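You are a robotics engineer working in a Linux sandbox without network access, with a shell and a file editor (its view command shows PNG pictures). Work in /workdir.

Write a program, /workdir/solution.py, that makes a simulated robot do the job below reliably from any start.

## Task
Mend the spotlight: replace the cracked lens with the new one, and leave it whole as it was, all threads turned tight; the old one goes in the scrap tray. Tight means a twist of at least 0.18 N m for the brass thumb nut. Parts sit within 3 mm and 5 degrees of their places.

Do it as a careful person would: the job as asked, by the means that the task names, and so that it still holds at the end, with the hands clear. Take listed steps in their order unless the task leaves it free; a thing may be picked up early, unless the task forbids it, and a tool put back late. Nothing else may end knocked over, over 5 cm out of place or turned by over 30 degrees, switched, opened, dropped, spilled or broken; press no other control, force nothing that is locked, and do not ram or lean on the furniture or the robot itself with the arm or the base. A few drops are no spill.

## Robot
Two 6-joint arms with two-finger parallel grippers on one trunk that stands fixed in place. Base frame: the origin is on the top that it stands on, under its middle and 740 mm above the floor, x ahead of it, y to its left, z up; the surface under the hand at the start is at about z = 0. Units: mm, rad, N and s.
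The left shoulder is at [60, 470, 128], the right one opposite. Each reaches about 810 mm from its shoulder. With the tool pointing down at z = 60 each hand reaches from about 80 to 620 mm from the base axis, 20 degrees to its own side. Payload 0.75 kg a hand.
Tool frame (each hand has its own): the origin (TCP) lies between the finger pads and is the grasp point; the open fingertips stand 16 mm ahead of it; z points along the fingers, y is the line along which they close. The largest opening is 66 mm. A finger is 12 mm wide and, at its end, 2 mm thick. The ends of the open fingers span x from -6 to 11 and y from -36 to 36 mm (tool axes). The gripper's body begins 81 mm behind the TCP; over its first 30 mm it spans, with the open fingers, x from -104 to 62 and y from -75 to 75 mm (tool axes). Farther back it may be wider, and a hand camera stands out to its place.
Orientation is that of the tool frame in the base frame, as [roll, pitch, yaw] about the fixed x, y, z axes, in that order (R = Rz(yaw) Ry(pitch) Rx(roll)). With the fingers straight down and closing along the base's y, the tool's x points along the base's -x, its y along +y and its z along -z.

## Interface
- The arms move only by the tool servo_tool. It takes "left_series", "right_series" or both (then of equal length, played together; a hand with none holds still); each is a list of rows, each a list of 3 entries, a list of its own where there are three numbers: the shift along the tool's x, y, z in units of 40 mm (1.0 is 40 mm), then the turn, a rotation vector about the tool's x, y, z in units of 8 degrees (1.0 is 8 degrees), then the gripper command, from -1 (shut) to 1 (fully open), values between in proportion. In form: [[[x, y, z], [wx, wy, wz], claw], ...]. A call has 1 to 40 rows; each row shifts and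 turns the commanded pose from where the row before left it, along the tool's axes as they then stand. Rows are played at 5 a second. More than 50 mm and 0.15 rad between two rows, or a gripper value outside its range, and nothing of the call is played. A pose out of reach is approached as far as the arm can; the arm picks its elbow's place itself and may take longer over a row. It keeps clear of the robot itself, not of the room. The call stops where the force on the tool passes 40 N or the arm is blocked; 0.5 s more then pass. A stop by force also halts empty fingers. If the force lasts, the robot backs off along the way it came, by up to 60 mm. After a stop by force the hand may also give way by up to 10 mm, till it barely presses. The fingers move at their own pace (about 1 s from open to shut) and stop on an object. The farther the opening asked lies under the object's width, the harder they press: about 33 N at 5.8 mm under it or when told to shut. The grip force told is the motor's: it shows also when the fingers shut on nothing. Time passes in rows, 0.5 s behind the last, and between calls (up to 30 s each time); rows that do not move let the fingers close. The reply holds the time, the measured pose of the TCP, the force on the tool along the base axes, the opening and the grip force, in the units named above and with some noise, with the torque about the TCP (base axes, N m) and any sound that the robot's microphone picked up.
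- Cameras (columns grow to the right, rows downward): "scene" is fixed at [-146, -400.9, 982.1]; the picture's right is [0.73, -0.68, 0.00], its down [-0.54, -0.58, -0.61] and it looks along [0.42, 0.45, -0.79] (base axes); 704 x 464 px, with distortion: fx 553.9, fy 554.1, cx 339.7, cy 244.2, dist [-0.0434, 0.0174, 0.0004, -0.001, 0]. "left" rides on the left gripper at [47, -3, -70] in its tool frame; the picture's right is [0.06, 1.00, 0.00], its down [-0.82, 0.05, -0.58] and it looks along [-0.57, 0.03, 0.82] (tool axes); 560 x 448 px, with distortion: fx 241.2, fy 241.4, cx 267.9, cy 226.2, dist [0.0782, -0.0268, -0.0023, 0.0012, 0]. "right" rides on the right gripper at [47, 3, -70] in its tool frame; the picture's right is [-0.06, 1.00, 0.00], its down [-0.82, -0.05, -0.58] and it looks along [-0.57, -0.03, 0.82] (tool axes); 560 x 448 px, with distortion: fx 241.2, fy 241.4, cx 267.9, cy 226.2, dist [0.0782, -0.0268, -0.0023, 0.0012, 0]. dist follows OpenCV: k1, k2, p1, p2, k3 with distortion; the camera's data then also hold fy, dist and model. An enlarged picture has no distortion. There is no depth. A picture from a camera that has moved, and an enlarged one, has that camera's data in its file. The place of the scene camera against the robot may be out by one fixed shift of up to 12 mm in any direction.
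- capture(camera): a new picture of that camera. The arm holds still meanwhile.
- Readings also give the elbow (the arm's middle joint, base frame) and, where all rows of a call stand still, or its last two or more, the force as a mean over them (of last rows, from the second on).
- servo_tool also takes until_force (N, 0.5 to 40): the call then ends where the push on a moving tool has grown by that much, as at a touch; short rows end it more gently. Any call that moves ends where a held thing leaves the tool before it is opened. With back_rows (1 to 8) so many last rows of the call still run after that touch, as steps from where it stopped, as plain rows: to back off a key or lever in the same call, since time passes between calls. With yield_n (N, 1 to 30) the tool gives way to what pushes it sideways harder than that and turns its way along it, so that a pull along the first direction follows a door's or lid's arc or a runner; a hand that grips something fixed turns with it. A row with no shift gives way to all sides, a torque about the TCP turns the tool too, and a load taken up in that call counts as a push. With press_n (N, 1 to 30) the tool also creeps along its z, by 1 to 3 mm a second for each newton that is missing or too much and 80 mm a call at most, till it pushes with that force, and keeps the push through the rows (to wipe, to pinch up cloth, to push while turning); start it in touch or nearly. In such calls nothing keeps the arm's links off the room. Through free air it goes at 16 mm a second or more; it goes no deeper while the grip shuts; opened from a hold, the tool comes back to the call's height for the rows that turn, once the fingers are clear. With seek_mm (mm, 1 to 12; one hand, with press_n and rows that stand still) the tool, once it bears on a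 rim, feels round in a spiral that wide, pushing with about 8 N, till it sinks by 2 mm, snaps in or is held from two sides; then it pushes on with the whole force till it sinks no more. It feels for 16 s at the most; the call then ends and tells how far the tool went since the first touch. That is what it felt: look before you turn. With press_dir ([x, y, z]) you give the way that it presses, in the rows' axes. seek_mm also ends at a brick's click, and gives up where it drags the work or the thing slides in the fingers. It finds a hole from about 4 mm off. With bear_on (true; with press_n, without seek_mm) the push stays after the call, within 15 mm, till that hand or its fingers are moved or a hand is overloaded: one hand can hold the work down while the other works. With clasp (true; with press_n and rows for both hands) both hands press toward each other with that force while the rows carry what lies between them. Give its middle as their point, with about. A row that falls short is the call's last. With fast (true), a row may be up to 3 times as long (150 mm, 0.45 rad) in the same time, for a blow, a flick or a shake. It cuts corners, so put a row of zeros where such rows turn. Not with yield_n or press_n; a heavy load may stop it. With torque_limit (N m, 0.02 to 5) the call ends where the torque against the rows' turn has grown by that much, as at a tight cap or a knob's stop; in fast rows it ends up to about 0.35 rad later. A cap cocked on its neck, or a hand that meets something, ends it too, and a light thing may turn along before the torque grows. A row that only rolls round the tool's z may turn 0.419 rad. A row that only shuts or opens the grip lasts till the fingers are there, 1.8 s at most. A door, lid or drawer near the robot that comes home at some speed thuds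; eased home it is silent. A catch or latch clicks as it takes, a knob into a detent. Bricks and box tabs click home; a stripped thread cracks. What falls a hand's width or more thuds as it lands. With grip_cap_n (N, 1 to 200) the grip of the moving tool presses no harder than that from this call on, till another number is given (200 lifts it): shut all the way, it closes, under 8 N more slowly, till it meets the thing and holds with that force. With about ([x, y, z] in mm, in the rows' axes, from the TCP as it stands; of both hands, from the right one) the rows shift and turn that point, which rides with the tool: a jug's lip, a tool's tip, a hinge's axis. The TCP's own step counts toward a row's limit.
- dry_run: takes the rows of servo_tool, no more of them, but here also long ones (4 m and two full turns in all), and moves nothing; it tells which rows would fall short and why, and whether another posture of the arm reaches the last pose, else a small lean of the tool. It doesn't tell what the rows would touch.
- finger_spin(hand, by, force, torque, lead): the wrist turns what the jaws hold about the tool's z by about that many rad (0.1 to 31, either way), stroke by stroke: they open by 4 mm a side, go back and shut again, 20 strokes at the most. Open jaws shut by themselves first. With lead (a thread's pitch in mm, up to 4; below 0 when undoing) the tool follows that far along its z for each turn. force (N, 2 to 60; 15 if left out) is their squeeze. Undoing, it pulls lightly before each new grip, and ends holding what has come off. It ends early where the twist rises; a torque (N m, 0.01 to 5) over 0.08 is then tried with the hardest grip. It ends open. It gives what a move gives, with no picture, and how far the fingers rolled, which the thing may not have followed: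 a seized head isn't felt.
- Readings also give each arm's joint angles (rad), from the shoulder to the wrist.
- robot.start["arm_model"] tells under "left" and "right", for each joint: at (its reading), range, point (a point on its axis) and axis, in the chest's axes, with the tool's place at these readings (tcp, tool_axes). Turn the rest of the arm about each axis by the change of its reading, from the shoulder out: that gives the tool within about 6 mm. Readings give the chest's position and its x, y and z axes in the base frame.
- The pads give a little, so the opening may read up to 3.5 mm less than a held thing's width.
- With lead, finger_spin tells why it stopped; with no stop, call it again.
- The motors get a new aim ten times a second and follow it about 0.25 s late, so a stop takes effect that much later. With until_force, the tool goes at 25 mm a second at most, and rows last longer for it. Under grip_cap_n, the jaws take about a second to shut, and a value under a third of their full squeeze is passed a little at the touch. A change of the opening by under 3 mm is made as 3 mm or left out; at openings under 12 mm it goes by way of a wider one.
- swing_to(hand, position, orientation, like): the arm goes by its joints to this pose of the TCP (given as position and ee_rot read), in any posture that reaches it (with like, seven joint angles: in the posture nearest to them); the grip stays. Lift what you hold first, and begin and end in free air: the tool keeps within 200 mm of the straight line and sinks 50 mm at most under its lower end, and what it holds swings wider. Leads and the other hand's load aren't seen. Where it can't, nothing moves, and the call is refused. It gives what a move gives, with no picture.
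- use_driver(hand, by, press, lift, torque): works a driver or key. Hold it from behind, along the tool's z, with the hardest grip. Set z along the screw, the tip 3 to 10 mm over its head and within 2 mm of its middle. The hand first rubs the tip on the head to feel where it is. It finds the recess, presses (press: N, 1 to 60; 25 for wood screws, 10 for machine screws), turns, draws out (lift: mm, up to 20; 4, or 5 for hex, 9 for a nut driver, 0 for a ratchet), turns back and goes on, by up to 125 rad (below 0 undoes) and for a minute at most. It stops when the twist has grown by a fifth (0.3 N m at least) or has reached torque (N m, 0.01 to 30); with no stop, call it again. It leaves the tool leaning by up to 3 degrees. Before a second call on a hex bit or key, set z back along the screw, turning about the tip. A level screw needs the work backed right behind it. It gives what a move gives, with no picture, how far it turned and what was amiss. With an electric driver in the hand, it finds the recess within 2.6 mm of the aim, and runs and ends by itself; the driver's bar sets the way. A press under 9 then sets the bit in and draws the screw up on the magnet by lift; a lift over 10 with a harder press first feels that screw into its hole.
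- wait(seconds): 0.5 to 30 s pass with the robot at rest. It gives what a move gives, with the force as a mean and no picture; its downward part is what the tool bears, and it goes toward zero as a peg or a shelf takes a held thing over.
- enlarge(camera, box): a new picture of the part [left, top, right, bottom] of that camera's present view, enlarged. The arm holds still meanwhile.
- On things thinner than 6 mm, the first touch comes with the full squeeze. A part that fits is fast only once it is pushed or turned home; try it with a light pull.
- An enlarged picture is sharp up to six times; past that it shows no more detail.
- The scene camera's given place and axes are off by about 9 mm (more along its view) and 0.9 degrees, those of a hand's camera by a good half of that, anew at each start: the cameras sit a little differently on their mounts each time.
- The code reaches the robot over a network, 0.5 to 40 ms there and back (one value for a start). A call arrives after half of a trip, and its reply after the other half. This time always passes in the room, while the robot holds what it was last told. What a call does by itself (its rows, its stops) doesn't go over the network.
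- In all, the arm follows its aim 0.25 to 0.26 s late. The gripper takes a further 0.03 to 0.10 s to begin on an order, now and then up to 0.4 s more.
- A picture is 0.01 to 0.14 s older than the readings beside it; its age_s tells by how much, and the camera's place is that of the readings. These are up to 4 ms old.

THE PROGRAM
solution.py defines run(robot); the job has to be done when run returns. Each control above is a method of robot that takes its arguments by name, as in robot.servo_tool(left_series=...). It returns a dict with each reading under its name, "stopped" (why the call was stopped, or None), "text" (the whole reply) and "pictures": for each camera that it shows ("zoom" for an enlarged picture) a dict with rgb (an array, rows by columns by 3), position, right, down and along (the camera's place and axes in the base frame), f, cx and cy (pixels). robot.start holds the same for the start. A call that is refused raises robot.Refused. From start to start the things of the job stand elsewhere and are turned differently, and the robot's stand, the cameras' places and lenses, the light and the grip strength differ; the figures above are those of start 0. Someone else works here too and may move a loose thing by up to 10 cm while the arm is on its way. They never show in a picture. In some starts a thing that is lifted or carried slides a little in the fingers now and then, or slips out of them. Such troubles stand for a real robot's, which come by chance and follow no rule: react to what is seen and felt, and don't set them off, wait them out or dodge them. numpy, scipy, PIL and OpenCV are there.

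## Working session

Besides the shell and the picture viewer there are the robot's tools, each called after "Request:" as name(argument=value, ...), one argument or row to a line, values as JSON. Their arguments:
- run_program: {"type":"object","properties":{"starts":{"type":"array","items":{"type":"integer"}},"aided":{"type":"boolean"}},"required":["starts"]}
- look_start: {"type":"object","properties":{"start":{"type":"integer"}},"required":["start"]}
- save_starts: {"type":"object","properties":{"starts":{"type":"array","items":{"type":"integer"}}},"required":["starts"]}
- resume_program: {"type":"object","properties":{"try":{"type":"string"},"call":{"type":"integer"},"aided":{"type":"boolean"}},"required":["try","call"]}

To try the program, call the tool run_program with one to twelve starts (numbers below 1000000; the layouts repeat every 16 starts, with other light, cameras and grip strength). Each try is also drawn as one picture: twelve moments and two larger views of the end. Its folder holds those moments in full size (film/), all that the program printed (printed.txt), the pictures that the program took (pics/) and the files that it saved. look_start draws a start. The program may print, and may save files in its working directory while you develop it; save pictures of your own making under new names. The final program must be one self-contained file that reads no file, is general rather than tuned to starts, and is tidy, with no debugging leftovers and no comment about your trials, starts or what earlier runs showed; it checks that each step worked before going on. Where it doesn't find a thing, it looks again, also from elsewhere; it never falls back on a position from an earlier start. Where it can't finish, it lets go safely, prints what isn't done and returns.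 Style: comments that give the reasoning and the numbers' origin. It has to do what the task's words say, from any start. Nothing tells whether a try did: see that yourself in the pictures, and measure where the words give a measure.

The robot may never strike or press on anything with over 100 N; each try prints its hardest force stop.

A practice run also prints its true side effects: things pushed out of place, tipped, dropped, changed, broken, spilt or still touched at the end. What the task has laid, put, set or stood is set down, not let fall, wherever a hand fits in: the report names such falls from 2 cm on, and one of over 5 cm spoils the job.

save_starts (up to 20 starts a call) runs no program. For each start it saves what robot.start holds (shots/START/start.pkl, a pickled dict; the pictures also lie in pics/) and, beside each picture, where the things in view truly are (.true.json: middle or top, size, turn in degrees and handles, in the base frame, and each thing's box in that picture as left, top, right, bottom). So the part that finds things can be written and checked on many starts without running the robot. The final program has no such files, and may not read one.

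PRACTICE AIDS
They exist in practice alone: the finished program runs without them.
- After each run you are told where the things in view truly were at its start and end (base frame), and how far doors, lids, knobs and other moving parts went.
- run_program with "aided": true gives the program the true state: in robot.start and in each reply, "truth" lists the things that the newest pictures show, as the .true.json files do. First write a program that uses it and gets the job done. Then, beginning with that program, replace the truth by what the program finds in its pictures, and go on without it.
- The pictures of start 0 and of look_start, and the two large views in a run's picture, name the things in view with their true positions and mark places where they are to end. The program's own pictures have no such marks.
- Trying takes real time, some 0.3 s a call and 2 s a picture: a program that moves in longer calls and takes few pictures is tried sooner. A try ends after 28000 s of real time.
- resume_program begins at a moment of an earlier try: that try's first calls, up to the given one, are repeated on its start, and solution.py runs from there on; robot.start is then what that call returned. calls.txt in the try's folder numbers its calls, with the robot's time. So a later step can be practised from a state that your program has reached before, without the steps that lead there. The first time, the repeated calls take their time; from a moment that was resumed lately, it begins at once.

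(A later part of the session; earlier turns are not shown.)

```bash
cd /workdir/dev; cat src/d_fit.py src/d_search.py src/e_arm.py
```

```text
# ---------------------------------------------------------------- fitting a pose to edges

def edge_directions(picture, edges):
    """Pixels of edge points and the unit direction of the edge there."""
    u = picture.project(edges[:, :3])
    t = picture.project(edges[:, :3] + .1 * edges[:, 3:]) - u
    return u, t / np.maximum(np.linalg.norm(t, axis=1, keepdims=True), 1e-9)


def nearest_edges(picture, u, t, reach):
    """Looks across each edge point for a step in colour: its offset (pixels), weight, normal."""
    normal = np.c_[-t[:, 1], t[:, 0]]
    steps = np.arange(-int(2.5 * reach + 2), int(2.5 * reach + 2) + .1, .5)
    across = (u[:, None] + steps[:, None] * normal[:, None]).astype(np.float32)
    colour = np.mean([cv2.remap(picture.smooth, across + (k * t[:, None]).astype(np.float32), None,
                                cv2.INTER_LINEAR, borderMode=cv2.BORDER_REPLICATE)
                      for k in range(-2, 3)], axis=0)      # along the edge, against the grain
    slope = np.linalg.norm(colour[:, 2:] - colour[:, :-2], axis=2)
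    a, b, c = slope[:, :-2], slope[:, 1:-1], slope[:, 2:]
    place = steps[2:-2] + .25 * (a - c) / np.minimum(a - 2 * b + c, -1e-6)
    # The parts are black, so a step counts by its size against the root of the brightness.
    strength = b * 5 / np.sqrt(colour[:, 2:-2].mean(2) + 4)
    strength = np.where((b > a) & (b >= c) & (strength > .8), np.minimum(strength, 8), 0)
    best = (strength * np.exp(-.5 * (np.clip(place, -99, 99) / reach) ** 2)).argmax(1)
    rows = np.arange(len(u))
    weight = np.minimum(strength[rows, best], 6) / 6
    return np.where(weight > 0, place[rows, best], 0), weight, normal


class Fit:
    """Outcome of fit_edges: the world motion found, how well the edges agree, how sure it is."""

    def __init__(self, motion, score=0., count=0, information=np.zeros((6, 6))):
        self.motion, self.score, self.count, self.information = motion, score, count, information
    def __repr__(self): return f'fit({self.score:.2f} n{self.count})'  #D


def fit_edges(picture, edges_at, pivot, sigma, reaches):
    """Moves a model till its edges lie on the picture's.

    edges_at(motion) gives the model's visible edges after a world motion. sigma (mm, rad) is how far
    it is likely to be off, about the pivot; reaches are the shrinking search widths in pixels.
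    """
    total, prior = np.zeros(6), np.diag(1 / np.asarray(sigma, float) ** 2)
    centre = shift(*pivot)
    motion = np.eye(4)
    for reach in reaches:
        edges = edges_at(motion)
        if len(edges) < 12:
            return Fit(motion)
        points = edges[:, :3]
        u, t = edge_directions(picture, edges)
        offset, weight, normal = nearest_edges(picture, u, t, reach)
        slide = np.stack([((picture.project(points + .01 * axis) - u) * normal).sum(1) * 100
                          for axis in np.eye(3)], 1)
        J = np.c_[slide, np.cross(points - pivot - total[:3], slide)]
        step = np.zeros(6)
        for _ in range(5):
            w = weight / (1 + ((offset - J @ step) / (.6 * reach)) ** 2) / max(1., reach) ** 2
            information = J.T @ (J * w[:, None])
            step = np.linalg.solve(information + prior, J.T @ (w * offset) - prior @ total)
        total = gap(centre, moved(moved(centre, total), step))
        motion = moved(centre, total) @ inv(centre)
    score = np.mean(weight * np.exp(-.5 * ((offset - J @ step) / .8) ** 2))
    return Fit(motion, score, len(edges), information)


def slide_search(picture, edges, span):
    """World motion (a turn about the camera) that best lays edges on the picture, within span px."""
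    root = np.sqrt(cv2.GaussianBlur(picture.smooth, (0, 0), 1.3) + 4) * 10
    gx, gy = cv2.Sobel(root, -1, 1, 0) / 8, cv2.Sobel(root, -1, 0, 1) / 8
    angles = np.arange(12) * np.pi / 12
    maps = np.array([np.minimum(np.linalg.norm(gx * np.cos(a) + gy * np.sin(a), axis=2), 5)
                     for a in angles]) * picture.free
    maps = np.pad(maps - maps.mean(0), ((0, 0), (span, span), (span, span)))
    u, t = edge_directions(picture, edges)
    bins = np.round(np.arctan2(t[:, 0], -t[:, 1]) / angles[1]).astype(int) % 12
    votes = sum(maps[k, y:y + 2 * span + 1, x:x + 2 * span + 1]
                for (x, y), k in zip(np.round(u).astype(int), bins))
    best = np.array(np.unravel_index(votes.argmax(), votes.shape))[::-1] - span
    a, b = picture.rays([u.mean(0), u.mean(0) + best])
    eye = shift(*picture.pose[:3, 3])
    return eye @ frame(rot(np.cross(a, b))) @ inv(eye)


WIDE, NARROW = (8, 6, 4, 3, 2, 1.5, 1.2, 1), (3, 2, 1.5, 1.2, 1)


def fit_things(picture, things, pivot, sigma, reaches=NARROW, others=(), span=0):
    """Fits things, a list of (solids, pose) that move as one; others only hide them."""
    first = np.eye(4)
    if span:
        edges = edges_in_view(picture, things, others)
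        if len(edges) < 12:
            return Fit(first)
        first = slide_search(picture, edges, span)

    def edges_at(motion):
        return edges_in_view(picture, [(s, motion @ first @ pose) for s, pose in things], others)

    fit = fit_edges(picture, edges_at, apply(first, pivot), sigma, reaches)
    fit.motion = fit.motion @ first
    return fit



# ---------------------------------------------------------------- finding things by colour and outline

def grid(xs, ys, z=0.):
    """Points [i, j] at xs[i], ys[j]."""
    return np.stack(np.broadcast_arrays(np.asarray(xs)[:, None], np.asarray(ys)[None], z), -1).astype(float)


def chroma(picture):
    """Log of red and of blue over green: shadows leave it alone and a colour cast only shifts it."""
    colour = np.log(cv2.GaussianBlur(picture.smooth, (0, 0), 1.) + 3)
    return colour[..., [0, 2]] - colour[..., [1]]


def table_chroma(picture):
    """The commonest colour among the greener part of the top in front of the robot."""
    points = grid(np.arange(40, 600, 12), np.arange(-560, 560, 12)).reshape(-1, 3)
    values = picture.sample(chroma(picture), points[picture.shows(points)])
    values = values[values.sum(1) <= np.percentile(values.sum(1), 60)]
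    near = np.linalg.norm(values[::5, None] - values, axis=2) < .06
    return values[near[near.sum(1).argmax()]].mean(0)


# Each of these marks the pixels of one kind. tint is the chroma less the table's: about (.3, .15) for
# what is grey, black or white, with much less blue for yellow and brown, and over 1 in red for the tray.

def is_table(picture):
    return np.linalg.norm(picture.tint, axis=2) < .14


def is_object(picture):
    return ~is_table(picture) & ~is_red(picture)


def is_red(picture):
    return picture.tint[..., 0] > .9


def is_bright(picture):
    red = picture.smooth[..., 0]
    return is_object(picture) & (red > 1.3 * np.percentile(red[is_table(picture)], 75))


def outline_search(picture, part, z, middle, reach):
    """Likely poses of a part that stands at height z, best first, as (score, pose).

    The picture is laid flat at the height of the part's face. A score of 1 means that the face has the
    part's colour all over, and a band round it nowhere.
    """
    cell, band = 2., 5
    half = int((part.radius + 12) / cell) + 1
    span = np.arange(-int(reach / cell) - half, int(reach / cell) + half + 1) * cell
    points = grid(middle[0] + span, middle[1] + span, z + part.face_z)
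    evidence = np.where(picture.sample(part.colour(picture), points), 1, -1) * picture.shows(points)
    local = grid(*[np.arange(-half, half + 1) * cell] * 2)
    yaws = [0.] if part.round else np.arange(-90, 90, 5) * DEG
    scores = []
    for yaw in yaws:
        face = part.face(*np.moveaxis(apply(upright(0, 0, 0, -yaw), local)[..., :2], -1, 0))
        ring = ndimage.binary_dilation(face, iterations=band) & ~ndimage.binary_dilation(face)
        scores.append(cv2.filter2D(evidence.astype(np.float32), -1, (face / face.sum() - ring / ring.sum()) / 2,
                                   borderType=cv2.BORDER_CONSTANT))
    best, turn = np.max(scores, 0), np.argmax(scores, 0)
    peaks = (best == ndimage.maximum_filter(best, 15)) & (best > .3)
    peaks &= np.hypot(span[:, None], span) <= reach
    found = [(best[i, j], upright(*points[i, j, :2], z, yaws[turn[i, j]])) for i, j in np.argwhere(peaks)]
    return sorted(found, key=lambda f: -f[0])[:12]


def disc(radius):
    return lambda x, y: np.hypot(x, y) < radius


def oblong(half_x, half_y, bore=-1.):
    return lambda x, y: (abs(x) < half_x) & (abs(y) < half_y) & (np.hypot(x, y) > bore)


class Part:
    """A thing of the job.

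    face(x, y) marks the level face, face_z above its underside, by which it is looked for.
    It is gripped where it is width wide, from an opening, with the TCP grip_z above its underside and
    turned by grip_yaw (None: any way). seat is its pose in the spotlight, and depth how far it sinks
    there from where it could first catch.
    """

    def __init__(self, name, solids, size, face, face_z, colour=is_object, width=0., opening=66., grip_z=0.,
                 grip_yaw=None, seat=None, depth=0.):
        self.name, self.solids, self.size = name, solids, np.array(size, float)
        self.face, self.face_z, self.colour = face, face_z, colour
        self.width, self.opening, self.grip_z, self.grip_yaw = width, opening, grip_z, grip_yaw
        self.seat, self.depth, self.seated = seat, depth, seat is not None
        self.round = size[0] == size[1]
        self.radius = size[0] / 2 if self.round else np.hypot(size[0], size[1]) / 2
        self.pose = self.held = None        # where it lies loose, or where it is in the tool frame

    def corners(self, pose):
        return apply(pose, list(itertools.product(*[(-s / 2, s / 2) for s in self.size[:2]], (0, self.size[2]))))

    def middle(self, pose):
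        return apply(pose, (0, 0, self.face_z))

# ---------------------------------------------------------------- an arm and its hand camera

JOINTS = [0, 1, 3, 4, 5, 6]     # of the seven readings, the third is no joint

# A finger's outline in the tool frame, y counted from half the opening.
TIP_NEAR, TIP_BACK, TIP_FAR = (8.2, 0., 17.1), (8., 1.5, 17.7), (-1.6, -.1, 17.)
ROOT_FAR, ROOT_BACK = (-15.4, 3.7, -20.), (13.6, 13.4, -10.)


def finger_points(points, width, side):
    return (np.array(points, float) + (0, width / 2, 0)) * (1, side, 1)


def finger_edges(width):
    lines = [(TIP_NEAR, TIP_FAR, .8), (TIP_FAR, ROOT_FAR, 1.3), (TIP_BACK, ROOT_BACK, 1.3)]
    return np.vstack([along(*finger_points([a, b], width, side), spacing)[1:-1]
                      for a, b, spacing in lines for side in SIDES])


def finger_mask(picture, width):
    """Marks what the fingers and their carriages cover of a hand camera's picture."""
    outline = [TIP_BACK, TIP_NEAR, TIP_FAR, ROOT_FAR, (-24, 5, -48), (-24, 5, -95), (-24, 70, -95), (17, 70, -26),
               (16.5, 19.5, -24)]
    for side in SIDES:
        corners = finger_points(outline, width, side)
        rim = np.linspace(corners, np.roll(corners, -1, 0), 8, axis=1).reshape(-1, 3)
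        pixels = np.round(np.clip(picture.project(apply(picture.tool, rim)), -9999, 9999)).astype(np.int32)
        cv2.fillPoly(picture.free, [pixels], 0)
        cv2.polylines(picture.free, [pixels], True, 0, 7)


class Chain:
    """Forward and inverse kinematics from robot.start['arm_model']."""

    def __init__(self, start, side):
        model = start['arm_model'][side]
        self.at, self.range, self.point, axis = (np.array(model[k], float)[JOINTS]
                                                 for k in ('at', 'range', 'point', 'axis'))
        self.axis = axis / np.linalg.norm(axis, axis=1, keepdims=True)
        self.chest = shift(*start['chest position'])
        u, _, v = np.linalg.svd(np.array(model['tool_axes']).T)
        self.tcp = frame(u @ v, model['tcp'])

    def forward(self, q):
        """The tool's pose, and each joint's axis and a point on it."""
        T, axes, points = self.chest, [], []
        for axis, point, angle in zip(self.axis, self.point, q - self.at):
            axes.append(T[:3, :3] @ axis)
            points.append(apply(T, point))
            R = rot(axis * angle)
            T = T @ frame(R, point - R @ point)
        return T @ self.tcp, np.array(axes), np.array(points)

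    def jacobian(self, q, point=None):
        T, axes, points = self.forward(q)
        return np.c_[np.cross(axes, (T[:3, 3] if point is None else point) - points), axes].T

    def inverse(self, T, q):
        """Joint angles near q that reach T, or None."""
        for _ in range(30):
            error = gap(self.forward(q)[0], T)
            if np.abs(error[:3]).max() < .01 and np.abs(error[3:]).max() < 1e-4:
                return q
            step = np.linalg.lstsq(self.jacobian(q), error, rcond=None)[0]
            q = q + step * min(1, .4 / np.abs(step).max())
        return None

    def weights(self, q):
        """Torque (N m) of the arm's weight at each joint, for links of about 0.8 kg each."""
        T, axes, points = self.forward(q)
        links = [(1, (points[1] + points[2]) / 2), (3, points[3]), (5, apply(T, (0, 0, -110)))]
        return np.array([sum(axes[j] @ np.cross(middle - points[j], -8e-3 * UP)
                             for last, middle in links if j <= last) for j in range(6)])
```

```bash
cd /workdir/dev; cat src/f_control.py src/g_room.py
```

```text
class Mishap(Exception):
    """A step went wrong and may be tried again."""


class Trouble(Exception):
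    """The job can't be finished."""


# The arm's lengths are those of robot.start['arm_model'].
UPPER_ARM, FOREARM, HAND = 306., 300., 200.
REACH = UPPER_ARM + FOREARM - 16    # shoulder to wrist, with some left for corrections
WOUND = 2.8                         # rad that the wrist is rolled either way; its stops are at 3.05
OPEN = 66.
SPOT_PIVOT, TIP_PIVOT = np.array([0., 0., 150.]), np.array([0., 0., 10.])


class Arm:
    """One arm. Its readings come from the motors and are off by some mm and degrees, so it learns
    its errors from pictures of the spotlight and of its own fingers. Poses called true include them."""

    # Likely size of the errors: joint zeros, sag (rad per N m), camera mount, spotlight's x, y and yaw.
    PRIOR = np.r_[np.array([.3, 1.5, 1.5, 2.5, 2.5, 2.5]) * DEG, [.004] * 4, six(4., .5), [30, 30, 10 * DEG]]

    def __init__(self, robot, side):
        self.robot, self.side = robot, side
        self.chain = Chain(robot.start, side)
        self.shoulder = self.chain.forward(self.chain.at)[2][1]
        self.errors, self.spot_guess, self.sightings = np.zeros(19), np.eye(4), []
        self.claw, self.load = 1., None
        self.take(robot.start)
        self.aim = self.read.copy()     # the commanded pose, in the readings' terms
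        self.home = self.tool
        self.view = Picture(robot.start['pictures'][side])
        self.told_mount = inv(self.read) @ self.view.pose
        self.table = table_chroma(self.view)
        self.prepare(self.place(self.view))

    # -- readings

    def take(self, reply):
        self.reply = reply
        self.read = frame(Rotation.from_euler('xyz', reply[self.side + '_ee_rot']).as_matrix(),
                          reply[self.side + '_position'])
        # Joint angles and pose are both rounded; together they are finer than either.
        q = np.array(reply[self.side + '_joint angles'])[JOINTS]
        J = self.chain.jacobian(q)
        JW = J.T / six(.1, .04) ** 2
        self.q = q + np.linalg.solve(JW @ J + np.eye(6) / 6e-4 ** 2, JW @ gap(self.chain.forward(q)[0], self.read))
        self.width = reply[self.side + '_width']
        self.force, self.moment = (np.array(reply[self.side + k]) for k in ('_wrist_force', '_moment'))

    def slack(self, weights):
        return self.errors[:6] + np.r_[0, self.errors[6:10], 0] * weights

    def tool_at(self, q):
        return self.chain.forward(q + self.slack(self.chain.weights(q)))[0]

    @property
    def tool(self):
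        return self.tool_at(self.q)

    @property
    def height(self):
        return self.tool[2, 3]

    @property
    def mount(self):
        return moved(self.told_mount, self.errors[10:16])

    @property
    def spot(self):
        x, y, yaw = self.errors[16:]
        return moved(self.spot_guess, np.array([x, y, 0, 0, 0, yaw]))

    def bearing(self, point):
        """The yaw at which the wrist is unrolled over that point."""
        return np.arctan2(point[1] - self.shoulder[1], point[0] - self.shoulder[0])

    def roll_at(self, pose):
        """How far the wrist is rolled in a pose; it grows as the tool turns clockwise, seen from above."""
        level = rot(-lean_of(pose)) @ pose[:3, :3]
        return wrap(self.bearing(pose[:3, 3]) - np.arctan2(-level[0, 1], level[1, 1]))

    def rolled(self, point, roll):
        return hand_down(*point, self.bearing(point) - roll)

    def reaches(self, pose):
        return (170 < np.linalg.norm(pose[:2, 3] - self.shoulder[:2]) and abs(self.roll_at(pose)) < WOUND + .05
                and np.linalg.norm(apply(pose, (0, 0, -HAND)) - self.shoulder) < REACH)

    # -- calibration

    def learn(self, picture, seen, fit, on_arm):
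        """Adds a sighting (the pose seen of the spotlight's or the fingers' pivot) and solves anew."""
        floor = six(.25, (.15, .25, .1)) if on_arm else six(.05, .1)     # what the models leave unexplained
        spread = np.linalg.inv(fit.information + np.diag(six(30., 20.) ** -2)) + np.diag(floor ** 2)
        self.sightings.append((picture.q if on_arm else None, self.chain.weights(picture.q),
                               inv(picture.pose) @ seen, np.linalg.inv(spread)))
        for _ in range(3):
            A = np.diag(self.PRIOR ** -2.)
            b = -A @ self.errors
            for sighting in self.sightings:
                miss, J = self.miss(*sighting[:3])
                weight = sighting[3] / max(1., np.sqrt(miss @ sighting[3] @ miss) / 4)     # outliers count less
                A += J.T @ weight @ J
                b -= J.T @ weight @ miss
            self.errors += np.linalg.solve(A, b)

    def miss(self, q, weights, seen):
        """How far a sighting lies from where it should, and how that changes with the errors."""
        J = np.zeros((6, 19))
        if q is None:
            tool, expected = np.eye(4), shift(*TIP_PIVOT)
        else:
            q = q + self.slack(weights)
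            tool, expected = self.chain.forward(q)[0], self.spot @ shift(*SPOT_PIVOT)
            J[:, :6] = self.chain.jacobian(q, expected[:3, 3])
            J[:, 6:10] = J[:, 1:5] * weights[1:5]
            J[(0, 1, 5), (16, 17, 18)] = -1
        camera, axes = tool @ self.mount, tool[:3, :3]
        J[:3, 10:13] = J[3:, 13:16] = axes
        J[:3, 13:16] = np.cross(axes.T, expected[:3, 3] - camera[:3, 3]).T
        return gap(expected, camera @ seen), J

    def learn_fingers(self):
        """The fingers' edges tie the camera to the tool."""
        edges = finger_edges(self.width)
        picture = self.look(apply(self.tool, edges[:, :3]), 25)
        picture.pose, picture.free[:] = self.mount, 1

        def edges_at(motion):
            shown = carried(motion, edges)
            return shown[picture.shows(shown[:, :3])]

        first = slide_search(picture, edges_at(np.eye(4)), 45)
        fit = fit_edges(picture, lambda motion: edges_at(motion @ first), apply(first, TIP_PIVOT), six(4., 2.), WIDE)
        log('fingers', self.side, fit, gap(shift(*TIP_PIVOT), fit.motion @ first @ shift(*TIP_PIVOT)) * KK)  #D
        keep('fingers', picture, S=fit.motion @ first, width=self.width)  #D
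        if fit.score > .4:
            self.learn(picture, fit.motion @ first @ shift(*TIP_PIVOT), fit, False)
        return fit.score > .4

    # -- pictures

    def look(self, points=None, margin=10):
        """A picture of the hand camera, enlarged round the world points if there are any."""
        self.take(self.robot.wait(seconds=.5))      # the picture is older than the readings
        if points is None:
            data = self.robot.capture(camera=self.side)['pictures'][self.side]
        else:
            box = self.view.box(apply(self.view.pose @ inv(self.tool @ self.mount), points), margin)
            data = self.robot.enlarge(camera=self.side, box=box)['pictures']['zoom']
        return self.prepare(self.place(Picture(data)))

    def place(self, picture):
        picture.q = self.q if picture.q is None else picture.q
        picture.tool = self.tool_at(picture.q)
        picture.pose = picture.tool @ self.mount
        return picture

    def prepare(self, picture):
        finger_mask(picture, self.width)
        picture.tint = chroma(picture) - self.table
        return picture

    # -- motion

    def play(self, aims, step=25., turn=.12, **options):
        """Sends the command straight through the aims, step mm or turn rad a row at most.
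        False if one of the options ended the call."""
        rows = []
        for aim in aims:
            way = gap(self.aim, aim)
            count = int(np.ceil(max(1, np.linalg.norm(way[:3]) / step, np.linalg.norm(way[3:]) / turn)))
            for _ in range(count):
                ahead = moved(self.aim, way / count)
                local = inv(self.aim) @ ahead
                rows.append([(local[:3, 3] / 40).tolist(), (rotvec(local[:3, :3]) / (8 * DEG)).tolist(), self.claw])
                self.aim = ahead
        for first in range(0, len(rows), 40):
            self.take(self.robot.servo_tool(**{self.side + '_series': rows[first:first + 40]}, **options))
            if self.reply['stopped']:
                self.aim = self.read.copy()
            if self.load and self.width < self.load.width - 8:
                raise Mishap(f'the {self.load.name} has left the fingers')
            if self.reply['stopped']:
                if not options:
                    raise Mishap('a move was stopped: ' + str(self.reply['stopped']))
                return False
        return True

    def go(self, poses, step=25.):
        """Moves through true poses; friction leaves it a few mm off the last."""
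        aims, q = [], self.q
        for pose in poses:
            q = self.chain.inverse(pose, q)
            if q is None:
                raise Mishap('a pose is out of reach')
            aims.append(self.chain.forward(q - self.slack(self.chain.weights(q)))[0])
        self.play(aims, step)
        # The command itself is never told. Friction pulls now this way, now that, so on average the
        # arm comes to rest on it.
        self.aim = moved(self.aim, .2 * gap(self.aim, self.read))

    def nudge(self, way, step=4., **options):
        """Shifts the command by a world shift, and a turn if there is one."""
        return self.play([moved(self.aim, np.r_[way, np.zeros(6 - len(way))])], step, **options)

    def glide(self, pose, stages=(.5, .65, 1.)):
        """Comes down on a true pose in stages, each making up for most of what it is off to the side.
        Joints that stick follow small corrections only while they are on the move anyway."""
        for share in stages:
            self.nudge(gap(self.tool, pose) * (.8, .8, share, .7, .7, .7), 5.)
        return gap(self.tool, pose)

    def sink(self, floor, step=2.5):
        """Goes on down till the tool bears on something; False if it gets to floor without that."""
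        stalled = 0.
        while self.height > floor:
            before = self.height
            self.nudge(-step * UP)
            stalled = max(0., stalled + step - 1.5 * (before - self.height))
            log('      sink', self.tool[:3, 3], round(stalled, 1), self.force)  #D
            # Friction alone reads up to about 5 N; each mm of stall presses with some 3 N.
            if stalled > (1.5 if self.force[2] > 9 else 4 if self.force[2] > 5 else 8):
                return True
        return False

    def rise(self, height, step=8.):
        self.nudge(max(0., height - self.height) * UP, step)

    def roll(self, angle, way=(0, 0, 0), turn=.4, **options):
        """Rolls about the tool's z, clockwise from above if positive, while shifting by way."""
        return self.play([shift(*np.multiply(way, k / 2)) @ self.aim @ upright(0, 0, 0, angle * k / 2)
                          for k in (1, 2)], 25., turn, **options)

    def grip(self, width, **options):
        self.claw = float(np.clip(2 * width / OPEN - 1, -1, 1))
        self.play([self.aim], **options)


# ---------------------------------------------------------------- free space

def hand_spheres(width):
    """Spheres (x, y, z, r in the tool frame) that make up a hand with that opening."""
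    fingers = [(x, side * (width / 2 + y), z, r) for side in SIDES for x, y, z, r in
               ((3, 2, 12, 5), (1, 5, -4, 9), (-1, 10, -25, 14), (-3, 14, -50, 19), (-3, 18, -70, 20))]
    rail = [(x, y, -98, 17) for x in (-18, 5, 28) for y in (-58, -29, 0, 29, 58)]
    cameras = [(-50, 0, -106, 25), (-80, 0, -106, 25), (-80, 0, -135, 25), (46, 0, -75, 17), (46, 0, -97, 17)]
    return np.array(fingers + rail + cameras + [(0, 0, z, 38) for z in (-135, -170, -HAND)], float)


def load_spheres(part, held):
    """Points on the outline of a held part, as spheres of no size."""
    points = np.vstack([apply(solid.pose, solid.edges(np.zeros(3))[::4, :3]) for solid in part.solids])
    return np.c_[apply(held, points), np.zeros(len(points))]


class Room:
    """How high things stand on the top. A line of sight that ends on the bare table is free all
    the way; what no picture has shown to be free counts as taken."""

    CELL, FAR = 5., 70.
    TALL = 290.     # nothing on the top is higher than the leaflet's stand

    def __init__(self):
        self.cells = grid(np.arange(-100, 760, self.CELL), np.arange(-680, 620, self.CELL))
        self.forget()

    def forget(self):
        self.heights = np.full(self.cells.shape[:2], self.TALL)

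    def carve(self, picture, doubt=1):
        """doubt: the pixels by which the camera's pose may be off."""
        table = ndimage.binary_closing(is_table(picture), iterations=2)       # specks and scratches
        table = ndimage.binary_erosion(table & (picture.free > 0), iterations=doubt + 1)
        for z in (0, 10, 20, 32, 46, 62, 80, 100, 120, 140, 165, 190, 215, 240, 265):
            open_to = self.heights > z
            points = self.cells[open_to] + z * UP
            free = picture.shows(points) & picture.sample(table, points)
            self.heights[open_to] = np.where(free, z, self.heights[open_to])

    def covered(self, pose, half_x, half_y):
        x, y, _ = np.moveaxis(apply(inv(pose), self.cells + pose[2, 3] * UP), -1, 0)
        return (abs(x) < half_x) & (abs(y) < half_y)

    def lift_out(self, part):
        """Takes a loose part, with the low shadow that it leaves in the pictures, out of the map."""
        near = self.covered(part.pose, *(part.size[:2] / 2 + 20))
        self.heights[near & (self.heights < part.size[2] + 30)] = 0

    def index(self, points):
        cells = np.round((points - self.cells[0, 0]) / self.CELL).astype(int)
        return tuple(np.moveaxis(np.clip(cells, 0, np.array(self.cells.shape[:2] + (79,)) - 1), -1, 0))

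    def furnish(self, things):
        """Works out each point's distance to the map and to things, a list of (part, pose)."""
        heights = self.heights.copy()
        for part, pose in things:
            heights[self.covered(pose, *(part.size[:2] / 2 + 8))] = 0     # its model is better than the map
        for part, pose in things:
            x, y, _ = np.moveaxis(apply(inv(pose), self.cells + pose[2, 3] * UP), -1, 0)
            heights = np.maximum(heights, part.face(x, y) * (pose[2, 3] + part.face_z))
            for solid in part.solids:
                points = apply(pose @ solid.pose, solid.edges(np.zeros(3))[:, :3])
                np.maximum.at(heights, self.index(points)[:2], points[:, 2])
        self.level = heights
        flat = np.stack([cv2.distanceTransform((heights <= max(z - self.CELL / 2, 0)).astype(np.uint8), cv2.DIST_L2, 5)
                         for z in np.arange(79) * self.CELL], -1)
        flat = (np.minimum(flat, self.FAR / self.CELL) * self.CELL) ** 2
        squares = flat.copy()
        for k in range(1, int(self.FAR / self.CELL)):
            np.minimum(squares[..., k:], flat[..., :-k] + (k * self.CELL) ** 2, out=squares[..., k:])
        self.distance = np.sqrt(squares)

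    def clearance(self, arm, poses, spheres):
        """For each tool pose, the least distance of the hand and the forearm to anything; far below
        zero where the pose is out of reach."""
        poses = np.asarray(poses)
        points = poses[:, None, :3, 3] + np.einsum('nij,kj->nki', poses[:, :3, :3], spheres[:, :3])
        hand = (self.distance[self.index(points)] - spheres[:, 3]).min(1)
        wrist = poses[:, :3, 3] - HAND * poses[:, :3, 2]
        length = np.linalg.norm(wrist - arm.shoulder, axis=1, keepdims=True)
        out = (wrist - arm.shoulder) / length
        up = UP - out * out[:, 2:]
        run = (length ** 2 + UPPER_ARM ** 2 - FOREARM ** 2) / (2 * length)
        elbow = arm.shoulder + run * out + (np.sqrt(np.maximum(UPPER_ARM ** 2 - run ** 2, 0))
                                            * up / np.linalg.norm(up, axis=1, keepdims=True))
        forearm = self.distance[self.index(np.linspace(wrist, elbow, 10, axis=1)[:, 1:7])].min(1) - 35
        return np.where(length[:, 0] < REACH + 8, np.minimum(hand, forearm), -999)

    def route(self, arm, goal, spheres):
        """Tool poses to the goal: up, across, perhaps by a corner, and down. The shortest way wins,
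        each mm of it costing more the farther it comes within 25 mm of anything."""
        start = arm.tool
        a, b = start[:3, 3], goal[:3, 3]
        ends = np.array([np.r_[arm.roll_at(pose), lean_of(pose)] for pose in (start, goal)])
        vias = [[]] + [[arm.shoulder[:2] + r * np.array([np.cos(t), np.sin(t)])] for r in (250, 340, 430)
                       for t in np.linspace(arm.bearing(a), arm.bearing(b), 5)]
        ways = [np.array([a, np.r_[a[:2], max(a[2], z)], *[np.r_[p, z] for p in via], np.r_[b[:2], max(b[2], z)], b])
                for via in vias for z in np.arange(min(a[2], b[2]), max(360., a[2], b[2]) + 1, 15)]
        best, cheapest = None, np.inf
        for corners in sorted(ways, key=lambda way: np.linalg.norm(np.diff(way, axis=0), axis=1).sum()):
            legs = np.linalg.norm(np.diff(corners, axis=0), axis=1) + 1e-6
            if legs.sum() > cheapest:
                break
            across = np.r_[0, 0, np.cumsum(legs[1:-1]) / legs[1:-1].sum(), 1]    # it turns on the way across
            counts = np.ceil(np.maximum(legs / 24, np.diff(across) * np.linalg.norm(ends[1] - ends[0]) / .11) - .01)
            at = np.concatenate([[0]] + [i + np.arange(1, n + 1) / n for i, n in enumerate(counts) if n])
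            points = np.array([np.interp(at, range(len(corners)), c) for c in corners.T]).T
            turns = ends[0] + np.interp(at, range(len(corners)), across)[:, None] * (ends[1] - ends[0])
            poses = [frame(rot(turn[1:]) @ arm.rolled(p, turn[0])[:3, :3], p) for p, turn in zip(points, turns)]
            near = np.maximum(0, 25 - self.clearance(arm, poses, spheres))
            cost = legs.sum() + 2 * (near[1:] ** 2).sum()
            if cost < cheapest:
                best, cheapest = poses[1:], cost
        return best or [goal]
```

```bash
cd /workdir/dev; cat src/h_job.py
```

```text
# ---------------------------------------------------------------- looking round

def raised(pose, height):
    return shift(z=height) @ pose


class Bench:
    """What is where, and how the hands get there."""

    def __init__(self, robot):
        self.robot, self.room = robot, Room()
        self.right, self.left = Arm(robot, 'right'), Arm(robot, 'left')
        self.body = Part('spotlight', BODY, (85, 169, 200), oblong(42.5, 75), DECK_Z)
        self.tray = Part('scrap tray', [], (120, 150, 30), oblong(60, 75), 30, is_red)
        # The fingertips are 17.5 mm ahead of the TCP. They end 5 mm above a nut's foot, 4 mm above the
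        # lens's seat, 5 mm below the retainer's plate and half way down the shade's short flaps.
        self.old_lens, self.new_lens = (
            Part(name, LENS, (52, 52, 18), disc(26), 18, width=52, grip_z=27.5, seat=shift(z=DECK_Z),
                 depth=SEAT_TOP - DECK_Z) for name in ('cracked lens', 'new lens'))
        self.new_lens.seated = False
        self.retainer = Part('retainer', RETAINER, (56, 146, 23), oblong(27.75, 73.1, 21), 23, width=55.5,
                             grip_z=30.5, grip_yaw=np.pi / 2, seat=shift(z=DECK_Z), depth=STUD_TOP - DECK_Z)
        self.shade = Part('shade', SHADE, (76, 146, 53), oblong(27.9, 73.1, 22), 4, width=56, grip_z=31,
                          grip_yaw=0., seat=shift(z=SHADE_Z), depth=STUD_TOP - SHADE_Z)
        # Opened wider than 34 mm, the fingers would meet the shade's flaps as they go round a nut.
        self.nuts = [Part(name, NUT, (26, 26, 17), disc(13), 17, width=26, opening=34, grip_z=22.5,
                          seat=shift(0, side * STUD_Y, NUT_Z), depth=STUD_TOP - THREAD_TOP)
                     for name, side in (('right nut', -1), ('left nut', 1))]
        self.parts = [self.old_lens, self.new_lens, self.retainer, self.shade, *self.nuts]
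        self.found = False

    def stack(self, spot):
        """The spotlight as it is put together just now."""
        return [(BODY, spot)] + [(part.solids, spot @ part.seat) for part in self.parts if part.seated]

    def furnish(self, without=None):
        things = [(part, part.pose) for part in self.parts + [self.tray] if part.pose is not None]
        if self.found:
            spot = self.right.spot
            things += [(self.body, spot)] + [(part, spot @ part.seat) for part in self.parts if part.seated]
        self.room.furnish([thing for thing in things if thing[0] is not without])

    def spheres(self, arm):
        hand = hand_spheres(arm.width)
        return np.vstack([hand, load_spheres(arm.load, arm.load.held)]) if arm.load else hand

    def travel(self, arm, goal):
        self.furnish()
        route = self.room.route(arm, goal, self.spheres(arm))
        c = self.room.clearance(arm, route, self.spheres(arm)); log('  travel', arm.side, arm.tool[:3, 3], '->', goal[:3, 3], 'roll', round(arm.roll_at(goal), 2), 'n', len(route), 'top', round(max(p[2, 3] for p in route)), 'clear', np.round(c).astype(int).tolist())  #D
        arm.go(route)

    def view_from(self, arm, place, z, turn=0.):
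        """Takes the camera to height z, as nearly over a place as reach and obstacles allow."""
        self.furnish()
        bearing, far = arm.bearing(place), np.linalg.norm(place[:2] - arm.shoulder[:2])
        out = np.array([np.cos(bearing), np.sin(bearing)])
        # Kept short of the place, the camera has to face it more squarely.
        choices = [(back + up, arm.rolled((*(arm.shoulder[:2] + (max(far, 200) - back) * out), z + up),
                                          turn * np.interp(back, (40, 120), (1, .35))))
                   for back in range(0, 400, 20) for up in (0, 30, 60, 90)]
        choices = [choice for choice in choices if arm.reaches(choice[1])]
        if choices:
            clear = self.room.clearance(arm, [pose for _, pose in choices], self.spheres(arm))
            self.travel(arm, choices[np.argmin([cost for cost, _ in choices] + 30 * np.maximum(0, 25 - clear))][1])

    def scene(self):
        """A picture of the fixed camera, set right by the spotlight once that has been measured."""
        picture = Picture(self.robot.capture(camera='scene')['pictures']['scene'])
        picture.tint = chroma(picture) - table_chroma(picture)
        if self.found:
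            spot = self.right.spot
            pivot = apply(spot, SPOT_PIVOT)
            fit = fit_things(picture, self.stack(spot), pivot, six(3., .3), span=30)
            log('scene', fit, apply(fit.motion, pivot) - pivot)  #D
            keep('scene', picture, S=fit.motion @ spot)  #D
            picture.pose = inv(fit.motion) @ picture.pose
        return picture

    def hunt(self, arm, hints, z, recognise):
        """Looks over each hinted place, then all over the top, till recognise(picture) gives something."""
        tour = [np.array(place) for place in ((250, -300), (450, -400), (450, -150), (330, 80), (160, 0), (160, -200))]
        views = [(hint, turn) for hint in hints for turn in (0., 1.5)] + [(place, 0.) for place in tour]
        for place, turn in views:
            self.view_from(arm, place, z, turn)
            found = recognise(arm.look())
            if found is not None:
                return found
        return None

    # -- the spotlight

    def nut_pairs(self, picture):
        """Poses of the spotlight that two bright nut heads, the studs' distance apart, speak for."""
        head = Part('nut', NUT, (26, 26, 17), disc(13), 17, is_bright)
        heads = [found for found in outline_search(picture, head, NUT_Z, (300, -50), 400) if found[0] > .5]
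        pairs = []
        for (first, a), (second, b) in itertools.combinations(heads, 2):
            way = b[:2, 3] - a[:2, 3]
            if abs(np.linalg.norm(way) - 2 * STUD_Y) < 18:
                pairs.append((min(first, second),
                              upright(*(a[:2, 3] + way / 2), 0, wrap(np.arctan2(-way[0], way[1]), np.pi))))
        return [pose for _, pose in sorted(pairs, key=lambda pair: -pair[0])], [pose for _, pose in heads]

    def recognise_spotlight(self, picture):
        # The leaflet shows nuts too; only the real thing has all its edges in the right places.
        for pose in self.nut_pairs(picture)[0][:4]:
            fit = fit_things(picture, self.stack(pose), apply(pose, SPOT_PIVOT), six(10., 5.), WIDE[1:])
            log('candidate', pose[:2, 3], fit)  #D
            if fit.score > .45:
                return picture, fit.motion @ pose, fit
        return None

    def sight(self, arm, rough=False):
        """Measures the spotlight from where the hand is, and learns the arm's errors from that."""
        spot = arm.spot
        pivot = apply(spot, SPOT_PIVOT)
        picture = arm.look(apply(spot, self.body.corners(np.eye(4)) * (1, .92, .38) + DECK_Z * UP), 60 if rough else 12)
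        fit = fit_things(picture, self.stack(spot), pivot, six(15., 5.) if rough else six(3., 1.5),
                         WIDE if rough else NARROW, span=80 if rough else 15)
        seen = fit.motion @ spot
        if rough:
            fit = fit_things(picture, self.stack(seen), apply(seen, SPOT_PIVOT), six(5., 3.), WIDE[2:])
            seen = fit.motion @ seen
        log('sight', arm.side, fit, gap(spot @ shift(*SPOT_PIVOT), seen @ shift(*SPOT_PIVOT)) * KK)  #D
        keep('sight', picture, things=self.stack(seen))  #D
        if fit.score < .4:
            return None
        arm.learn(picture, seen @ shift(*SPOT_PIVOT), fit, True)
        return seen

    def calibrate(self, arm):
        """Sightings with the wrist rolled far apart tell the joints' errors from the camera's."""
        pictures, good = [], 0
        for y, z, turn in ((0, 270, 0.), (-30, 260, 1.), (20, 250, -1.2), (-55, 240, -2.6), (45, 235, 2.2), (0, 290, -.4)):
            self.view_from(arm, apply(arm.spot, (0, y, 0)), z, turn)
            good += (self.sight(arm, rough=good < 3) is not None)
            pictures.append(arm.look())
        log('errors', arm.errors[:6] / DEG, arm.errors[6:10] * 1e3, arm.errors[10:16] * KK, arm.spot[:2, 3], yaw_of(arm.spot) / DEG)  #D
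        if good < 3:
            raise Trouble(f"the {arm.side} hand's camera doesn't get a clear view of the spotlight")
        return [arm.place(picture) for picture in pictures]

    def survey(self):
        arm, scene = self.right, self.scene()
        self.room.carve(scene, doubt=8)
        self.room.carve(arm.view, doubt=12)
        found = self.recognise_spotlight(arm.view)
        if found is None:
            hints = self.nut_pairs(scene)[0][:1] + self.nut_pairs(arm.view)[1][:2]
            found = self.hunt(arm, [pose[:2, 3] for pose in hints], 290, self.recognise_spotlight)
        if found is None:
            raise Trouble('the spotlight is nowhere to be seen')
        picture, seen, fit = found
        arm.spot_guess = upright(*apply(seen, SPOT_PIVOT)[:2], 0, yaw_of(seen))
        arm.learn(picture, seen @ shift(*SPOT_PIVOT), fit, True)
        self.found = True
        self.view_from(arm, apply(arm.spot, (-90, -200, 0)), 270)      # over the bare table, for contrast
        if not arm.learn_fingers():
            raise Trouble("the right hand's camera doesn't show the fingers")
        pictures, scenes = [arm.view, arm.look()], [self.scene()]
        pictures += self.calibrate(arm)
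        scenes.append(self.scene())
        self.room.forget()
        for picture in [arm.place(picture) for picture in pictures] + scenes:
            self.room.carve(picture)
        for part in (self.tray, self.new_lens):
            finds = [found for picture in pictures + scenes
                     for found in outline_search(picture, part, 0, (300, -50), 450)[:1]]
            score, part.pose = max(finds, key=lambda found: found[0], default=(0, None))
            log('survey', part.name, round(score, 2), None if part.pose is None else part.pose[:2, 3])  #D
            if score < .8:
                self.search(arm, part)
            self.room.lift_out(part)

    # -- loose things

    def recognise(self, picture, part, middle, reach):
        """The pose of a part that stands on the table within reach of a place, or None."""
        for score, pose in outline_search(picture, part, 0, middle, reach)[:4]:
            if score < .58 or any(other is not part and other.pose is not None and other.solids is part.solids
                                  and np.linalg.norm(other.pose[:2, 3] - pose[:2, 3]) < other.radius
                                  for other in self.parts):
                continue
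            if part.pose is not None and not part.round:        # the same end forward as before
                pose = pose @ upright(0, 0, 0, np.pi * np.round(wrap(yaw_of(part.pose) - yaw_of(pose)) / np.pi))
            if not part.solids:
                log('  recognise', part.name, round(score, 2), pose[:2, 3])  #D
                return pose
            fit = fit_things(picture, [(part.solids, pose)], part.middle(pose), six(4., (1., 1., 4.)), WIDE[2:])
            log('  recognise', part.name, round(score, 2), fit, (fit.motion @ pose)[:3, 3])  #D
            keep('rec ' + part.name, picture, things=[(part.solids, fit.motion @ pose)])  #D
            if fit.score > .4:
                return upright(*part.middle(fit.motion @ pose)[:2], 0, yaw_of(fit.motion @ pose))
        return None

    def search(self, arm, part):
        """Finds a part that isn't where it was."""
        hints = [pose[:2, 3] for score, pose in outline_search(self.scene(), part, 0, (300, -50), 450)[:2] if score > .6]
        hints += [] if part.pose is None else [part.pose[:2, 3]]
        pose = self.hunt(arm, hints, 230, lambda picture: self.recognise(picture, part, arm.tool[:2, 3], 330))
        if pose is None:
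            raise Trouble(f'the {part.name} is nowhere to be seen')
        part.pose = pose
```

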